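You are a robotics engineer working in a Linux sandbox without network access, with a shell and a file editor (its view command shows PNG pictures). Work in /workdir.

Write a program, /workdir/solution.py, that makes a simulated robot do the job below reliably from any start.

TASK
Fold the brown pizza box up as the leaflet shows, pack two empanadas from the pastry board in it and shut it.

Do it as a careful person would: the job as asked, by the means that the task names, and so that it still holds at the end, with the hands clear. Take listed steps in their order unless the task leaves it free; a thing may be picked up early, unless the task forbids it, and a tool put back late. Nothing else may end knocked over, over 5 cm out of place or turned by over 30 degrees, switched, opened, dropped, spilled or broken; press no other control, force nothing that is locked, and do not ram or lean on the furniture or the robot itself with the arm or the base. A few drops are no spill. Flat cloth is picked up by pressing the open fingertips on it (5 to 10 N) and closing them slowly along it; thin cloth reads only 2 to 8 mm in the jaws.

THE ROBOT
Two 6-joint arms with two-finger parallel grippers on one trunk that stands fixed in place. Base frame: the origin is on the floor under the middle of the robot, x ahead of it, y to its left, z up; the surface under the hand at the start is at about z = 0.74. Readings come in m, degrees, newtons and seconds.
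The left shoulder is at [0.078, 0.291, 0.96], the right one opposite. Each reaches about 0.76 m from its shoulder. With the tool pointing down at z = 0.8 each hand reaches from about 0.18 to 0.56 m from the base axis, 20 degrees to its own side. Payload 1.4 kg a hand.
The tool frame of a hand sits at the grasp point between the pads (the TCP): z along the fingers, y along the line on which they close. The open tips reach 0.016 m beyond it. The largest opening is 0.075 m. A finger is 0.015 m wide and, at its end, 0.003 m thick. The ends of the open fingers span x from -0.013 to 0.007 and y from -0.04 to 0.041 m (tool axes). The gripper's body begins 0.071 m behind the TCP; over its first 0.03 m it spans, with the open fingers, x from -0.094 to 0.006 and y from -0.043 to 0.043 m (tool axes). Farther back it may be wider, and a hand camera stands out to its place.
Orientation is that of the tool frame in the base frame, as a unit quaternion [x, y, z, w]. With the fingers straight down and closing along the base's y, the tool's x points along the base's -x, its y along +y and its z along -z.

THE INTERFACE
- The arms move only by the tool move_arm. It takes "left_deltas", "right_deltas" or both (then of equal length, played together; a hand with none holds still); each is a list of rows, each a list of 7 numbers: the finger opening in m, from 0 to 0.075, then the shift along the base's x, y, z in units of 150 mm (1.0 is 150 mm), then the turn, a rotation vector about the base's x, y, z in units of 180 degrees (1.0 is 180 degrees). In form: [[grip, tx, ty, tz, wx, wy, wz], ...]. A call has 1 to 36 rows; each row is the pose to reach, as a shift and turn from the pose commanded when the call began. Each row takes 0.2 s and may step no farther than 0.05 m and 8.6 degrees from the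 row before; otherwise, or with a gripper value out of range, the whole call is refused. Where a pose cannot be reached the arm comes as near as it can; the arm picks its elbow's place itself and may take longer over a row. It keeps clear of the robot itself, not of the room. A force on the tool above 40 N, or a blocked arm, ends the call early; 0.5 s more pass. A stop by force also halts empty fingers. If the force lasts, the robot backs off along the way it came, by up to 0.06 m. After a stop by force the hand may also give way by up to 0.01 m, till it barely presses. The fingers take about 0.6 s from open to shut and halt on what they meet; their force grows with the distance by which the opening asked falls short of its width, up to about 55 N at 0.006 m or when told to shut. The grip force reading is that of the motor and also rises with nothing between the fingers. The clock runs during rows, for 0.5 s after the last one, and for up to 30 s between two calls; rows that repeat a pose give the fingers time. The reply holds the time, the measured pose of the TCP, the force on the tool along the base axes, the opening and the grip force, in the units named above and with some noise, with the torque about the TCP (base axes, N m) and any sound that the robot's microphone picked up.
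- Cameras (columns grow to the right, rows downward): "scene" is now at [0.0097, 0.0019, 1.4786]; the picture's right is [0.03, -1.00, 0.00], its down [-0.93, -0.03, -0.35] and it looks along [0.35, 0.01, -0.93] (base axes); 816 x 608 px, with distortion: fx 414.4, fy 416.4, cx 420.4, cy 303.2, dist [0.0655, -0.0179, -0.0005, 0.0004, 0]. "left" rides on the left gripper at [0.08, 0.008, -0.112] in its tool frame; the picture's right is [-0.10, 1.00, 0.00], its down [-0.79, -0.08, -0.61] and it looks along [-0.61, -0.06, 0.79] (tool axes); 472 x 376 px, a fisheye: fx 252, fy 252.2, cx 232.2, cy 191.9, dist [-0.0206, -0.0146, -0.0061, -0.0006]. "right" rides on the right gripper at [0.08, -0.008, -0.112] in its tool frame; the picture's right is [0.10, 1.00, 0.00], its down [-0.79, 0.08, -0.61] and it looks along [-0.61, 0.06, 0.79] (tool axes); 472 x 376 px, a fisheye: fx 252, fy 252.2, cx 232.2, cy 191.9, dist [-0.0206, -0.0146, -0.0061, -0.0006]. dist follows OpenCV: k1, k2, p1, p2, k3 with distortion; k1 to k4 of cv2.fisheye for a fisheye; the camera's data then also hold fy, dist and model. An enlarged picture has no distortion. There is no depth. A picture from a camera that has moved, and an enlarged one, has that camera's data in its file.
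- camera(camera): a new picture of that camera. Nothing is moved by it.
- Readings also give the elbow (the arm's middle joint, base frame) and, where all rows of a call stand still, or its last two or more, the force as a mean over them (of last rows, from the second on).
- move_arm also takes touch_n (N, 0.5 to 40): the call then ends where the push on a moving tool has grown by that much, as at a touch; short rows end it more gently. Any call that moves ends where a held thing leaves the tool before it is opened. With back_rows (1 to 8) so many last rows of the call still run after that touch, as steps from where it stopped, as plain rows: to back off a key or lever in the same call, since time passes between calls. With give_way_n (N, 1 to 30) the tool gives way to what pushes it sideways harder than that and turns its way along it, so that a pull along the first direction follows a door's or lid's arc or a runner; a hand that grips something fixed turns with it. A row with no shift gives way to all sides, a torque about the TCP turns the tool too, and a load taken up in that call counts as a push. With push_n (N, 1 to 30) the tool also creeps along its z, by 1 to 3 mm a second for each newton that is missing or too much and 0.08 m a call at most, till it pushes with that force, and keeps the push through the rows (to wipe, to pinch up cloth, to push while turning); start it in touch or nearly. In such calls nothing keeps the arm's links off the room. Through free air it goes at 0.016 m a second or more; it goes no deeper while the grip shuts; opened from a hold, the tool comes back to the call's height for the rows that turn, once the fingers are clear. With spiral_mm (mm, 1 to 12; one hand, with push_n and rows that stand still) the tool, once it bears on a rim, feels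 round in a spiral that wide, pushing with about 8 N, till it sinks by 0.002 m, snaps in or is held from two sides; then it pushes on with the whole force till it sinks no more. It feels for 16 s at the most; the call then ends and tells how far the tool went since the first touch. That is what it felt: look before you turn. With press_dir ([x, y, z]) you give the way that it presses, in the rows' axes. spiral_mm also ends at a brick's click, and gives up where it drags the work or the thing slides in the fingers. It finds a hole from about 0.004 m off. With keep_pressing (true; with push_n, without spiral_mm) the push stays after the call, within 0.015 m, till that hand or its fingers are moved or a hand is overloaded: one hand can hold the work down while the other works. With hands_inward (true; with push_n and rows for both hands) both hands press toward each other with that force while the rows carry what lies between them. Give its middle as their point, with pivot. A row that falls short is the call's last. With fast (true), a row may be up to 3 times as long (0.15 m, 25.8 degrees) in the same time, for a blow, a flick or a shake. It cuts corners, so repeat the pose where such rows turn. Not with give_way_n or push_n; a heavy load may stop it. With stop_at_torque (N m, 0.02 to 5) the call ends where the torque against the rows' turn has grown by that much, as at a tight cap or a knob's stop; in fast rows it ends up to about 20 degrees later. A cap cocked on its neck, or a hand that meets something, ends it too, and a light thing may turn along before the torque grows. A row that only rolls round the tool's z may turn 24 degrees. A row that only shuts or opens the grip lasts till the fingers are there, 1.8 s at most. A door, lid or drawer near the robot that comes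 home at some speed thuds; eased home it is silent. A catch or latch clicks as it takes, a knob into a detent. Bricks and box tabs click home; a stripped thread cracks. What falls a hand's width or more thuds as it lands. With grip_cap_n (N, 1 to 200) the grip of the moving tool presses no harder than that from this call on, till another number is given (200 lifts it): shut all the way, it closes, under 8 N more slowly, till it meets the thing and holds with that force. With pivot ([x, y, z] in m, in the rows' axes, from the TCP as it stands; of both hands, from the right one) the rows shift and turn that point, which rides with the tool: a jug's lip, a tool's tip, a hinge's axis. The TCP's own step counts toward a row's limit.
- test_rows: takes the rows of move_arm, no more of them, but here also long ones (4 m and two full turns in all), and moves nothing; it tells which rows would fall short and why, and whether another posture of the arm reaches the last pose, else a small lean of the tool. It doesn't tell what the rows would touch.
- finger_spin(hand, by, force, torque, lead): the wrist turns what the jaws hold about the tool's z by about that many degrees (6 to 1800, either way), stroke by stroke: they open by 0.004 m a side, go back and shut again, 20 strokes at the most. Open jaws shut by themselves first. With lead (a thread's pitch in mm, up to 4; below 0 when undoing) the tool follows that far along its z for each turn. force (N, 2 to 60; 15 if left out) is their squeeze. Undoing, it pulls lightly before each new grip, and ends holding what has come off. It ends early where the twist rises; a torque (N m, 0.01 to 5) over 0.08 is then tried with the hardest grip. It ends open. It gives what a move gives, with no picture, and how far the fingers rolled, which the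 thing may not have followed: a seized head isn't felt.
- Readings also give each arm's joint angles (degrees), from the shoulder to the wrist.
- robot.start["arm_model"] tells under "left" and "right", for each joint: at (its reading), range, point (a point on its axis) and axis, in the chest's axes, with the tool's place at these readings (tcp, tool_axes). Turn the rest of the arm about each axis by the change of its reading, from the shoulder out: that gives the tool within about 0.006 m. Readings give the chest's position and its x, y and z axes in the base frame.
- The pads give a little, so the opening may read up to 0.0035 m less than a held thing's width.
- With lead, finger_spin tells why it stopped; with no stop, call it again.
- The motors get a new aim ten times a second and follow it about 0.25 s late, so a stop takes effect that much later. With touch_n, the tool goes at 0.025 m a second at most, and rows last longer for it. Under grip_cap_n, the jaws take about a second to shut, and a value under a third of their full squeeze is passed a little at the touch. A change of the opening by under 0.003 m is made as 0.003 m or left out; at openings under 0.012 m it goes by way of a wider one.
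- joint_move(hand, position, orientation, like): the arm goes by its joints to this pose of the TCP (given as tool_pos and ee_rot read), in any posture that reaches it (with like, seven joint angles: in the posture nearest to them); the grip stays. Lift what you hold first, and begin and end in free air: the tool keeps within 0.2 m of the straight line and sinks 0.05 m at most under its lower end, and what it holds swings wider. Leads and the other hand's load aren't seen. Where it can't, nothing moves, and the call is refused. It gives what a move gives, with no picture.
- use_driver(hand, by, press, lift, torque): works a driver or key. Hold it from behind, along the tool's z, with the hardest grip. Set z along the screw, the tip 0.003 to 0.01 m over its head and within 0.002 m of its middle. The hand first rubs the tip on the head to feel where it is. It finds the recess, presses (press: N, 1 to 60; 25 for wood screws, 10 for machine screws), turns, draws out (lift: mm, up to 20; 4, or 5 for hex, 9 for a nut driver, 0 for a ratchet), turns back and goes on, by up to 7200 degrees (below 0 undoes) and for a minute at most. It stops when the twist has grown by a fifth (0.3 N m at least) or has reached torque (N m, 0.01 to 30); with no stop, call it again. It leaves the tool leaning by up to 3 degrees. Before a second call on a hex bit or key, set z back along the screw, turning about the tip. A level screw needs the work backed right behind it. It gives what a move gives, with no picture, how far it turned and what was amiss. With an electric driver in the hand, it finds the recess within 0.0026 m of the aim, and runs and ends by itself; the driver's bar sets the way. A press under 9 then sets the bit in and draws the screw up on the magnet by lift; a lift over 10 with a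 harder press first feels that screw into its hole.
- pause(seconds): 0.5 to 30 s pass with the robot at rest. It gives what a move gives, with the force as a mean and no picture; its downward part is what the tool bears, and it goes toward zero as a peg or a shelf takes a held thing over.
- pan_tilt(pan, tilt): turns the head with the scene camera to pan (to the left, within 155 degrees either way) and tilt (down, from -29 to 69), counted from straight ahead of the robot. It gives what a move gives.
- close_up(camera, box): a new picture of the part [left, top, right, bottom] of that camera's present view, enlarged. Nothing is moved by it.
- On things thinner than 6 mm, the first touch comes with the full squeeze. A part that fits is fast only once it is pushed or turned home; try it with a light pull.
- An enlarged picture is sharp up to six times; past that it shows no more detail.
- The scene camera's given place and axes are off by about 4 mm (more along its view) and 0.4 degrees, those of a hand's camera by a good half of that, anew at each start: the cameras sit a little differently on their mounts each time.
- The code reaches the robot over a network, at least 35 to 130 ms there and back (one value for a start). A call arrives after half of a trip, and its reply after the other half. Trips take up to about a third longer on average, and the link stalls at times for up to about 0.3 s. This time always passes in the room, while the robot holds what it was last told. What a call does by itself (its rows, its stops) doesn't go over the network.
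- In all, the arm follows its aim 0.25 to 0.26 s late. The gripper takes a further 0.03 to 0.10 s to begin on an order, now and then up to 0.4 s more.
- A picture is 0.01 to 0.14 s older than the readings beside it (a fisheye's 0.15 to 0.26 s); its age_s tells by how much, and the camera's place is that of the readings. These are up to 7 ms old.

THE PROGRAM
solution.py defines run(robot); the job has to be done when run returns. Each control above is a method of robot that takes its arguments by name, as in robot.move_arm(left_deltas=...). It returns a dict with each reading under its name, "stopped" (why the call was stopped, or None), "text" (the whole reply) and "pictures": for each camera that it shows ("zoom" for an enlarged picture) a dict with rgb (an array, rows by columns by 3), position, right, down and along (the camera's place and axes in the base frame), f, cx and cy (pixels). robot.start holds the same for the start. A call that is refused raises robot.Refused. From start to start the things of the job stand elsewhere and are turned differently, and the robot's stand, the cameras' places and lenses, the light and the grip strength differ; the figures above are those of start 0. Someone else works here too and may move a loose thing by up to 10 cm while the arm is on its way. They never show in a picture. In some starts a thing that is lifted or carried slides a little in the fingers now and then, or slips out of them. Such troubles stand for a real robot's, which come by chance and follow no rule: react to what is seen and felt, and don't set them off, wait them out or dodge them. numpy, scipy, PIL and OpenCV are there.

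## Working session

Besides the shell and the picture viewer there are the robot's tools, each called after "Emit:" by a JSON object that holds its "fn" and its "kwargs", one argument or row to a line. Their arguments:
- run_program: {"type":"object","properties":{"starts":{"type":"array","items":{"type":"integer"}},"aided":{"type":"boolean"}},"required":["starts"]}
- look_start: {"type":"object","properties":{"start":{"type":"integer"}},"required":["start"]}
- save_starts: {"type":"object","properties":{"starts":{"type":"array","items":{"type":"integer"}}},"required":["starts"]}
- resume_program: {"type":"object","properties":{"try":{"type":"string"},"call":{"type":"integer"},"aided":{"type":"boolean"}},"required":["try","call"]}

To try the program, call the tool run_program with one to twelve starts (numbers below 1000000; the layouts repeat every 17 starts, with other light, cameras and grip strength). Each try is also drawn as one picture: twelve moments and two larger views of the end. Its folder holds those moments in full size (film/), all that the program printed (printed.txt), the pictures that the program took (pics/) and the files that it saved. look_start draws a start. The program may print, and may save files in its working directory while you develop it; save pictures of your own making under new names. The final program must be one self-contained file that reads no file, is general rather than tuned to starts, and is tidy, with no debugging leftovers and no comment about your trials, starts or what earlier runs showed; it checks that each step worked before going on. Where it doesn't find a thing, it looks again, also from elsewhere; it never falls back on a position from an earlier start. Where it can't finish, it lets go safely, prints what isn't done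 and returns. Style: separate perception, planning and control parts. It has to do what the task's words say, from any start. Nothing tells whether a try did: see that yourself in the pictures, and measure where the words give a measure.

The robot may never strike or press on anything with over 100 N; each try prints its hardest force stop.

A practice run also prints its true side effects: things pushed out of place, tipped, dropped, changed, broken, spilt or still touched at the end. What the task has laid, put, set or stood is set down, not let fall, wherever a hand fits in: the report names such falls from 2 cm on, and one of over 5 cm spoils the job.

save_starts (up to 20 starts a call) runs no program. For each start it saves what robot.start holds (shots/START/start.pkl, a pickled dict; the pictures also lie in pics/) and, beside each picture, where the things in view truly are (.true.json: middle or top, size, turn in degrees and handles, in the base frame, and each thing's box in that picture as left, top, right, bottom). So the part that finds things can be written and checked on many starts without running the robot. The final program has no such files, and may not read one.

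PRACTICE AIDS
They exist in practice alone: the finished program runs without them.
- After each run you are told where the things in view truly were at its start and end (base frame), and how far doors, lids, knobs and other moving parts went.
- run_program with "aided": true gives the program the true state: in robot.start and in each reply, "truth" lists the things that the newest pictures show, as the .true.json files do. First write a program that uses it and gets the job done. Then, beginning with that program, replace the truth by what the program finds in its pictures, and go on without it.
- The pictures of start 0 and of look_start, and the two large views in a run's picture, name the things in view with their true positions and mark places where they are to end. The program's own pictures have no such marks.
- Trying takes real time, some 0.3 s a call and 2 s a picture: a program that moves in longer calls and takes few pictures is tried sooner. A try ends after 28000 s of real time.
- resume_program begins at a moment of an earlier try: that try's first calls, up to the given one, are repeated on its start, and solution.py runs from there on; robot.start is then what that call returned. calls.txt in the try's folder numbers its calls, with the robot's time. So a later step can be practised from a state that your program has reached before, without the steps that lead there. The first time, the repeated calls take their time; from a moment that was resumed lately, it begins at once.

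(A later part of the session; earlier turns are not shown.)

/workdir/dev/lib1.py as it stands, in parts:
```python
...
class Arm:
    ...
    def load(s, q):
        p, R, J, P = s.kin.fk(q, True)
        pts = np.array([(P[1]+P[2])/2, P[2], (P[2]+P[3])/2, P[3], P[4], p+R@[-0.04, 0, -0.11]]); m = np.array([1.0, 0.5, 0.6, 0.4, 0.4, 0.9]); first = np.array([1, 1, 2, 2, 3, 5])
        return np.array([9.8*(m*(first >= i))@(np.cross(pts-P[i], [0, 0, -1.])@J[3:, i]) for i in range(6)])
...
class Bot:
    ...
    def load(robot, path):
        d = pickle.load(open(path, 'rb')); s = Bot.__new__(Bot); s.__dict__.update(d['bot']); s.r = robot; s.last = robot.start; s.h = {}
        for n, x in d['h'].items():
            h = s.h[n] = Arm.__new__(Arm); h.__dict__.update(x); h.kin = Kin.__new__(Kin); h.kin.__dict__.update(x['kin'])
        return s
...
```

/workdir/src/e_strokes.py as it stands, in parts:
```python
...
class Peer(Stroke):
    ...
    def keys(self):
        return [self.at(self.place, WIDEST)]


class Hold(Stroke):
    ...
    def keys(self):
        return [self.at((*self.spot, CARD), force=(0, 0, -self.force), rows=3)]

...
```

```bash
cd /workdir; python3 - <<'E'
import pickle, json
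s=pickle.load(open('shots/0/start.pkl','rb'))
print(s.keys())
print(s['text'][:1500])
for k,p in s['pictures'].items(): print(k,{a:(b if a!='rgb' else b.shape) for a,b in p.items()})
t=json.load(open('shots/0/pics/000_scene.true.json'))
print(json.dumps(t)[:2500])
E
grep -n "def truth\|def tru\|\"truth\"\|'truth'" dev/lib1.py dev/lib0.py dev/p5.py | head
```

```text
dict_keys(['stopped', 'text', 'clock', 'left_tool_pos', 'left_ee_rot', 'left_contact_force', 'left_wrist_torque', 'left_opening', 'left_grip_force', 'left_joint angles', 'left_elbow', 'right_tool_pos', 'right_ee_rot', 'right_contact_force', 'right_wrist_torque', 'right_opening', 'right_grip_force', 'right_joint angles', 'right_elbow', 'chest position', 'chest axes', 'head pan, tilt', 'pictures', 'arm_model'])
clock: 0.0
left_tool_pos: [0.3016, 0.1456, 1.0138]
left_ee_rot: [0.004, 1.0, -0.006, -0.001]
left_contact_force: [0.4, 0.4, -0.5]
left_wrist_torque: [-0.02, -0.01, 0.0]
left_opening: 0.075
left_grip_force: 0.0
left_joint angles: [28.1, 11.8, 0.0, 83.9, 84.1, 89.3, 27.6]
left_elbow: [0.125, 0.2649, 1.218]
right_tool_pos: [0.3035, -0.1258, 0.9505]
right_ee_rot: [-0.007, 1.0, 0.0, -0.012]
right_contact_force: [0.0, -0.3, -0.6]
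right_wrist_torque: [-0.04, -0.01, -0.01]
right_opening: 0.075
right_grip_force: 0.0
right_joint angles: [31.1, 15.5, 0.0, 93.9, 71.8, 89.3, 30.2]
right_elbow: [0.138, -0.2529, 1.214]
chest position: [-0.0001, -0.0, 0.96]
chest axes: [[1.0, -0.0004, 0.0], [0.0004, 1.0, 0.0], [0.0, 0.0, 1.0]]
head pan, tilt: [2.0, 69.2]
scene {'position': array([0.0097, 0.0019, 1.4786]), 'right': array([ 0.0339, -0.9994,  0.    ]), 'down': array([-0.9344, -0.0317, -0.3548]), 'along': array([ 0.3546,  0.012 , -0.9349]), 'f': 414.4, 'cx': 420.4, 'cy': 303.2, 'fy': 416.4, 'dist': array([ 0.0655, -0.0179, -0.0005,  0.0004,  0.    ]), 'model': 'radial', 'age_s': 0.127, 'rgb': (608, 816, 3)}
right {'position': array([ 0.2268, -0.1339,  1.065 ]), 'right': array([-0.114 ,  0.9935,  0.0016]), 'down': array([0.7995, 0.0908, 0.5937]), 'along': array([ 0.5897,  0.069 , -0.8046]), 'f': 252.0, 'cx': 232.2, 'cy': 191.9, 'fy': 252.2, 'dist': array([-0.0206, -0.0146, -0.0061, -0.0006]), 'model': 'fisheye', 'age_s': 0.188, 'rgb': (376, 472, 3)}
left {'position': array([0.2215, 0.1548, 1.1255]), 'right': array([ 0.1051,  0.9944, -0.0127]), 'down': array([ 0.7868, -0.0753,  0.6126]), 'along': array([ 0.6082, -0.0744, -0.7903]), 'f': 252.0, 'cx': 232.2, 'cy': 191.9, 'fy': 252.2, 'dist': array([-0.0206, -0.0146, -0.0061, -0.0006]), 'model': 'fisheye', 'age_s': 0.225, 'rgb': (376, 472, 3)}
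{"time_s": 0.0, "things": [{"name": "brown pizza box", "centre": [0.261, 0.141, 0.741], "size": [0.163, 0.153, 0.003], "yaw": -39.0, "tilt": 0, "foot_top_z": [0.74, 0.743], "box": [290, 261, 410, 353]}, {"name": "empanada", "centre": [0.296, -0.126, 0.769], "size": [0.108, 0.051, 0.03], "yaw": -121.0, "tilt": 0, "foot_top_z": [0.754, 0.784], "box": [463, 281, 519, 324]}, {"name": "brown pizza box inside", "top": [0.262, 0.142, 0.743], "size": [0.136, 0.116], "yaw": -39.0}, {"name": "empanada", "centre": [0.372, -0.18, 0.769], "size": [0.108, 0.051, 0.029], "yaw": -133.0, "tilt": 0, "foot_top_z": [0.754, 0.783], "box": [493, 244, 539, 289]}, {"name": "pastry board", "centre": [0.334, -0.153, 0.747], "size": [0.135, 0.2, 0.014], "yaw": -126.0, "tilt": 0, "foot_top_z": [0.74, 0.754], "box": [448, 229, 564, 345]}, {"name": "brown pizza box right front ear", "centre": [0.279, -0.002, 0.741], "handles": [[0.262, -0.016, 0.741]], "moves": "turns", "axis": [-0.78, 0.63, 0.0], "pivot": [0.296, 0.019, 0.741], "now": -0.0, "shut_open": [90.0, 0.0], "box": [410, 293, 442, 325]}, {"name": "brown pizza box back wall", "centre": [0.323, 0.217, 0.741], "moves": "turns", "axis": [0.78, -0.63, 0.0], "pivot": [0.309, 0.2, 0.741], "now": -0.0, "shut_open": [90.0, 0.0], "box": [274, 248, 352, 321]}, {"name": "brown pizza box inner wall", "centre": [0.169, 0.026, 0.741], "handles": [[0.161, 0.016, 0.741]], "moves": "turns", "axis": [-0.78, 0.63, 0.0], "pivot": [0.182, 0.042, 0.741], "now": 0.0, "shut_open": [90.0, 0.0], "box": [405, 327, 445, 355]}, {"name": "brown pizza box right side", "centre": [0.342, 0.076, 0.741], "moves": "turns", "axis": [-0.63, -0.78, 0.0], "pivot": [0.325, 0.09, 0.741], "now": 0.0, "shut_open": [90.0, 0.0], "box": [353, 247, 424, 308]}, {"name": "brown pizza box wall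 top", "centre": [0.184, 0.045, 0.741], "moves": "turns", "axis": [-0.78, 0.63, 0.0], "pivot": [0.186, 0.048, 0.741], "now": 0.0, "shut_open": [90.0, 0.0], "box": [401, 325, 429, 353]}, {"name": "brown pizza box right back ear", "centre": [0.403, 0.152, 0.741], "handles": [[0.411, 0.169, 0.741]], "moves": "turns", "axis": [0.78, -0.63, 0.0], "pivot": [0.388, 0.133, 0.741], "now": 0.0, "shut_open": [90.0, 0.0], "box": [336, 236, 367, 261]}, {"name": "brown pizza box front wall", "centre": [0.2, 0.064, 0.741], "moves": "turns", "axis": [-0.78, 0.63, 0.0], "pivot": [0.213, 0.081, 0.741], "now": -0.0, "shut_open": [90.0, 0.0], "box": [370, 310, 428, 353]}, {"name": "rusty sieve", "centre": [0.
dev/lib1.py:119:        for t in r.get('truth', []):
dev/lib1.py:182:        t = {x['name'].replace('brown pizza box', 'B').strip(): x for x in s.last.get('truth', [])}
dev/lib0.py:70:        t = {x['name'].replace('brown pizza box', 'B').strip(): x for x in r.get('truth', [])}
```

```bash
cd /workdir; sed -n 95,200p dev/lib1.py; cat dev/sheet.py; python3 - <<'E'
import json
t=json.load(open('shots/0/pics/000_scene.true.json'))
for x in t['things']: print(x['name'], x.get('now'), x.get('centre'), x.get('pivot'), x.get('axis'))
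E
```

```text
            s.qc = q+ff-s.off+(s.lag(q)+PLAY)*s.side-SAG
            out.append((*s.kin.fk(s.qc), float(np.clip(g, 0, 0.075))))
        return out
    def load(s, q):
        p, R, J, P = s.kin.fk(q, True)
        pts = np.array([(P[1]+P[2])/2, P[2], (P[2]+P[3])/2, P[3], P[4], p+R@[-0.04, 0, -0.11]]); m = np.array([1.0, 0.5, 0.6, 0.4, 0.4, 0.9]); first = np.array([1, 1, 2, 2, 3, 5])
        return np.array([9.8*(m*(first >= i))@(np.cross(pts-P[i], [0, 0, -1.])@J[3:, i]) for i in range(6)])
    def lag(s, q):
        ex = np.where(s.side > 0, s.extra[0], s.extra[1])
        return np.radians([.42, 0, 0, .6, .9, .95]+np.array([0, .17, .19, .5, .5, 0])*np.abs(s.load(q)))+ex
    def rows(s, cmds):
        rows = [[g]+((p-s.cp)/0.15).tolist()+(rvec(R@s.cR.T)/np.pi).tolist() for p, R, g in cmds]
        s.cp, s.cR = cmds[-1][:2]
        return rows
class Bot:
    def __init__(s, robot):
        s.r = robot; s.h = {n: Arm(n, robot.start) for n in ('left', 'right')}; s.n = 0; s.last = robot.start
        s.scene = {k: v for k, v in robot.start['pictures']['scene'].items() if k != 'rgb'}
    def __getstate__(s): return {k: v for k, v in s.__dict__.items() if k not in ('r', 'last')}
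    def call(s, name, **k):
        k.pop('_', None)
        r = getattr(s.r, name)(**k); s.n += 1; s.last = r
        if 'left_tool_pos' in r:
            for h in s.h.values(): h.read(r)
        for t in r.get('truth', []):
            if t['name'] == 'brown pizza box': s.tbox = t
        return r
    def move(s, left=None, right=None, v=0.15, w=25, **opt):
        ps = {n: s.h[n].path(x, v, w) for n, x in (('left', left), ('right', right)) if x is not None}
        r = s.play(ps, **opt); s.save(str(s.n), False); return r
    def play(s, ps, **opt):
        N = max(len(x) for x in ps.values())
        for x in ps.values(): x += [x[-1]]*(N-len(x))
        if 'DRY' in globals():
            cl = min((clearance(*[arm_points(h.kin, *(ps[n][i][:2] if n in ps else (h.qd, h.g))) for n, h in s.h.items()]), i) for i in range(N))
            if cl[0] < 0.02: print('call', s.n+1, 'clear %.0f row %d/%d' % (cl[0]*1000, cl[1], N))
        raw = {n: [(s.h[n].cp, s.h[n].cR, s.h[n].g)]+s.h[n].commands(x) for n, x in ps.items()}; cs = {n: [] for n in ps}
        for i in range(N):
            m = max(int(max(np.linalg.norm(x[i+1][0]-x[i][0])/0.048, np.degrees(np.linalg.norm(rvec(x[i+1][1]@x[i][1].T)))/8.3))+1 for x in raw.values())
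            for n, x in raw.items():
                (p0, R0, g0), (p1, R1, g1) = x[i], x[i+1]
                cs[n] += [(p0+(p1-p0)*k/m, rexp(rvec(R1@R0.T)*k/m)@R0, g1) for k in range(1, m+1)]
        for a in range(0, len(cs[n]), 36):
            r = s.call('move_arm', **{n+'_deltas': s.h[n].rows(x[a:a+36]) for n, x in cs.items()}, **opt)
            if r['stopped'] or 'short' in r['text']:
                log('STOP', r['stopped'], [l for l in r['text'].split('\n') if 'short' in l])
                if 'held thing' not in (r['stopped'] or ''): raise RuntimeError('stop')
                keep = {n: (h.qd, h.g, h.W) for n, h in s.h.items() if n not in ps and np.any(h.W)}
                s.resync()
                if keep: s.play({n: [x]*3 for n, x in keep.items()})
                return r
        for n in ps:
            h = s.h[n]
            with open('k.txt', 'a') as f: print(*np.r_[h.q-h.qc, h.kin.fk(h.q, True)[2].T@np.r_[h.f, h.tq]].round(4), file=f)
        for l in r['text'].split('\n'):
            if l.split(':')[0].split('_')[0].split(' ')[0] not in ('clock', 'left', 'right', 'chest', 'head', 'stops'): log('TEXT', l)
        return r
    def resync(s):
        for h in s.h.values(): h.cp, h.cR = h.p.copy(), h.R.copy(); h.qd = h.link(); h.W = np.zeros(6); h.ff = np.zeros(6)
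    def settle(s, name, tol=1.2, n=3):
        h = s.h[name]
        for it in range(n):
            e = h.qd-h.link(); (p, R), (pg, Rg) = h.pose(), h.goal()
            if it == 0:
                with open('fr.txt', 'a') as f: print(name, *np.r_[h.load(h.qd), h.side, np.degrees(h.lag(h.qd)+e*h.side)].round(3), file=f)
            if np.linalg.norm(p-pg) < tol*MM and np.linalg.norm(rvec(R@Rg.T)) < 0.012: break
            for j in range(6):
                if abs(e[j]) < np.radians([.08, .08, .1, .15, .15, .3][j]): continue
                if abs(h.side[j]) == 1: h.extra[int(h.side[j] < 0), j] = np.clip(h.extra[int(h.side[j] < 0), j]+0.8*e[j]*h.side[j], -0.012, 0.02)
                if e[j]*h.side[j] > 0 or abs(e[j]) > np.radians([.15, .15, .2, .3, .3, .6][j]): h.side[j] = np.sign(e[j])
            s.play({name: [(h.qd, h.g, h.W)]*2})
    def zoom(s, P, half=70):
        u, v = project(s.scene, np.asarray(P, float)); hx, hy = half, half*608/816
        u = np.clip(u, hx, 816-hx); v = np.clip(v, hy, 608-hy)
        return s.call('close_up', camera='scene', box=[int(u-hx), int(v-hy), int(u+hx), int(v+hy)])['pictures']['zoom']
    def hzoom(s, name, P, half=45):
        h = s.h[name]; p, R = h.pose(); sg = 1 if name == 'left' else -1
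        A = np.array([[-0.10*sg, 1, 0], [-0.79, -0.08*sg, -0.61], [-0.61, -0.06*sg, 0.79]])@R.T
        c = dict(position=p+R@[0.08, 0.008*sg, -0.112], right=A[0], down=A[1], along=A[2], model='fisheye', f=252, cx=232, cy=190, dist=[-.0206, -.0146, -.0061, 0])
        u, v = project(c, np.asarray(P, float)); hx, hy = half, half*376/472
        u = np.clip(u, hx, 472-hx); v = np.clip(v, hy, 376-hy)
        return s.call('close_up', camera=name, box=[int(u-hx), int(v-hy), int(u+hx), int(v+hy)])['pictures']['zoom']
    def look(s, cam):
        pic = s.call('camera', camera=cam)['pictures'][cam]
        if cam == 'scene': s.scene = {k: v for k, v in pic.items() if k != 'rgb'}
        return pic
    def angles(s):
        t = {x['name'].replace('brown pizza box', 'B').strip(): x for x in s.last.get('truth', [])}
        return ' '.join(f"{''.join(w[0] for w in k[2:].split()).upper() if ' ' in k[2:] else k[2:]}={x['now']:.1f}" for k, x in sorted(t.items()) if 'now' in x and k[0] == 'B' and abs(x['now']) > 0.45) + (f" |{np.round(s.loc(np.array(t["B"]["centre"]))).astype(int)}{t["B"]["yaw"]:.0f},{t["B"]["tilt"]}" if 'B' in t else '')
    # box frame helpers (mm, z above the table)
    def W(s, u, v, z): return s.c+s.B@np.array([u, v, z])*MM
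    def loc(s, P): return s.B.T@(P-s.c)/MM
    def aim(s, cam, lu=0, lv=0):
        t = np.hypot(lu, lv); return s.B@(rot((-lv, lu, 0), t) if t else np.eye(3))@rot('z', cam-180)@DOWN
    def at(s, uvz, R, g=0., finger=0, n=None, F=(0, 0, 0), cmd=None):
        F = s.B@np.asarray(F, float); r = R@tip(g, finger)
        return (s.W(*uvz)-r, R, g if cmd is None else cmd, n, np.r_[F, np.cross(r, F)])
    def rep(s, tag, name, finger=0):
        h = s.h[name]; p, R = h.pose(); pg, Rg = h.goal()
        log(f"{s.n} {tag} {name[0]} tip{s.loc(p+R@tip(h.open if finger else 0, finger))} goal{s.loc(pg+Rg@tip(h.g if h.g >= 0 else h.open, finger)).round().astype(int)} F{s.B.T@h.force(tip(h.open, finger))} o{h.open*1000:.0f}/{h.gf:.0f} {s.angles()}")
    def save(s, tag, say=True):
        pickle.dump(s, open(f'ck_{tag}.pkl', 'wb')) if False else pickle.dump(dict(bot={k: v for k, v in s.__getstate__().items() if k != 'h'}, h={n: {k: (v if k != 'kin' else v.__dict__) for k, v in h.__dict__.items()} for n, h in s.h.items()}), open(f'ck_{tag}.pkl', 'wb'))
        if say: log('CHECKPOINT', tag, 'call', s.n)
    @staticmethod
    def load(robot, path):
        d = pickle.load(open(path, 'rb')); s = Bot.__new__(Bot); s.__dict__.update(d['bot']); s.r = robot; s.last = robot.start; s.h = {}
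import sys,glob,numpy as np
from PIL import Image,ImageDraw
# sheet.py run cols width [patterns...]
run=sorted(glob.glob(f'/workdir/runs/{sys.argv[1]}*'))[-1]; cols=int(sys.argv[2]); W=int(sys.argv[3])
fs=sorted(glob.glob(run+'/pics/*.png'))
fs=[f for f in fs if not f.split('/')[-1].startswith('000_')]
if len(sys.argv)>4:
    a=sys.argv[4:]
    if ':' in a[0]:
        lo,hi=a[0].split(':'); fs=[f for f in fs if int(lo or 0)<=int(f.split('/')[-1].split('_')[0])<=int(hi or 9999)]
        if len(a)>1: fs=[f for f in fs if any(x in f.split('/')[-1] for x in a[1:])]
    else: fs=[f for f in fs if any(x in f.split('/')[-1] for x in a)]
H=int(W*0.75); rows=(len(fs)+cols-1)//cols
S=Image.new('RGB',(W*cols,H*rows))
for i,f in enumerate(fs):
    im=Image.open(f).convert('RGB')
    a=np.array(im).astype(float); g=min(2.0,235/np.percentile(a,99)); im=Image.fromarray((255*np.clip(a*max(g,1)/255,0,1)**0.85).astype('u1'))
    k=min(W/im.width,H/im.height); im=im.resize((int(im.width*k),int(im.height*k)),Image.LANCZOS)
    ImageDraw.Draw(im).text((3,3),f.split('/')[-1][:-4],fill='yellow'); S.paste(im,(i%cols*W,i//cols*H))
S.save('/workdir/pics/s.png'); print(len(fs),S.size)
brown pizza box None [0.261, 0.141, 0.741] None None
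empanada None [0.296, -0.126, 0.769] None None
brown pizza box inside None None None None
empanada None [0.372, -0.18, 0.769] None None
pastry board None [0.334, -0.153, 0.747] None None
brown pizza box right front ear -0.0 [0.279, -0.002, 0.741] [0.296, 0.019, 0.741] [-0.78, 0.63, 0.0]
brown pizza box back wall -0.0 [0.323, 0.217, 0.741] [0.309, 0.2, 0.741] [0.78, -0.63, 0.0]
brown pizza box inner wall 0.0 [0.169, 0.026, 0.741] [0.182, 0.042, 0.741] [-0.78, 0.63, 0.0]
brown pizza box right side 0.0 [0.342, 0.076, 0.741] [0.325, 0.09, 0.741] [-0.63, -0.78, 0.0]
brown pizza box wall top 0.0 [0.184, 0.045, 0.741] [0.186, 0.048, 0.741] [-0.78, 0.63, 0.0]
brown pizza box right back ear 0.0 [0.403, 0.152, 0.741] [0.388, 0.133, 0.741] [0.78, -0.63, 0.0]
brown pizza box front wall -0.0 [0.2, 0.064, 0.741] [0.213, 0.081, 0.741] [-0.78, 0.63, 0.0]
rusty sieve None [0.42, -0.33, 0.786] None None
brown pizza box left side 0.0 [0.181, 0.205, 0.741] [0.198, 0.192, 0.741] [0.63, 0.78, 0.0]
brown pizza box left back ear 0.0 [0.242, 0.281, 0.741] [0.226, 0.263, 0.741] [0.78, -0.63, 0.0]
brown pizza box lid 0.0 [0.381, 0.29, 0.741] [0.336, 0.234, 0.741] [0.78, -0.63, 0.0]
```

```bash
cd /workdir; for r in 005_start16 005_start3 006_start16 006_start3; do echo $r; ls -l --time-style=full-iso runs/$r runs/$r/pics | awk '{print $7,$9}' | sed -n '1,9p'; tail -1 runs/$r/calls.txt; done; ls runs/065_start16/pics | head; ls -l --time-style=full-iso runs/065_start16 | awk '{print $7,$9}' | sort | sed -n '1,8p;$p'
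```

```text
005_start16
 
 
00:00:00.000000000 calls.txt
12:14:14.196586557 film
00:00:00.000000000 film.png
12:14:05.920586255 log.pkl
12:14:02.510749906 pics
12:14:02.516586130 printed.txt
12:12:22.737468633 solution.py
62 88.5 s move_arm
005_start3
 
 
00:00:00.000000000 calls.txt
12:14:10.292586415 film
00:00:00.000000000 film.png
12:14:01.584586096 log.pkl
12:13:58.127037767 pics
12:13:58.132585970 printed.txt
12:12:22.654988168 solution.py
62 84.3 s move_arm
006_start16
 
 
00:00:00.000000000 calls.txt
12:17:09.760592974 film
00:00:00.000000000 film.png
12:17:02.713426315 log.pkl
12:16:29.282240497 pics
12:16:29.225680741 printed.txt
12:16:28.807719306 solution.py
33 38.0 s move_arm
006_start3
 
 
00:00:00.000000000 calls.txt
12:17:08.816592939 film
00:00:00.000000000 film.png
12:17:01.773211971 log.pkl
12:16:29.262432799 pics
12:16:29.200591492 printed.txt
12:16:28.790348137 solution.py
33 36.5 s move_arm
313_zoom.json
313_zoom.png
321_zoom.json
321_zoom.png
332_zoom.json
332_zoom.png
333_zoom.json
333_zoom.png
336_left.json
336_left.png
 
00:00:00.000000000 calls.txt
00:00:00.000000000 film.png
22:38:44.844461094 solution.py
22:38:45.341102495 printed.txt
22:48:27.101977360 ck_268.pkl
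22:48:29.838278776 ck_270.pkl
22:48:31.489977521 ck_271.pkl
22:54:39.621990976 film
```

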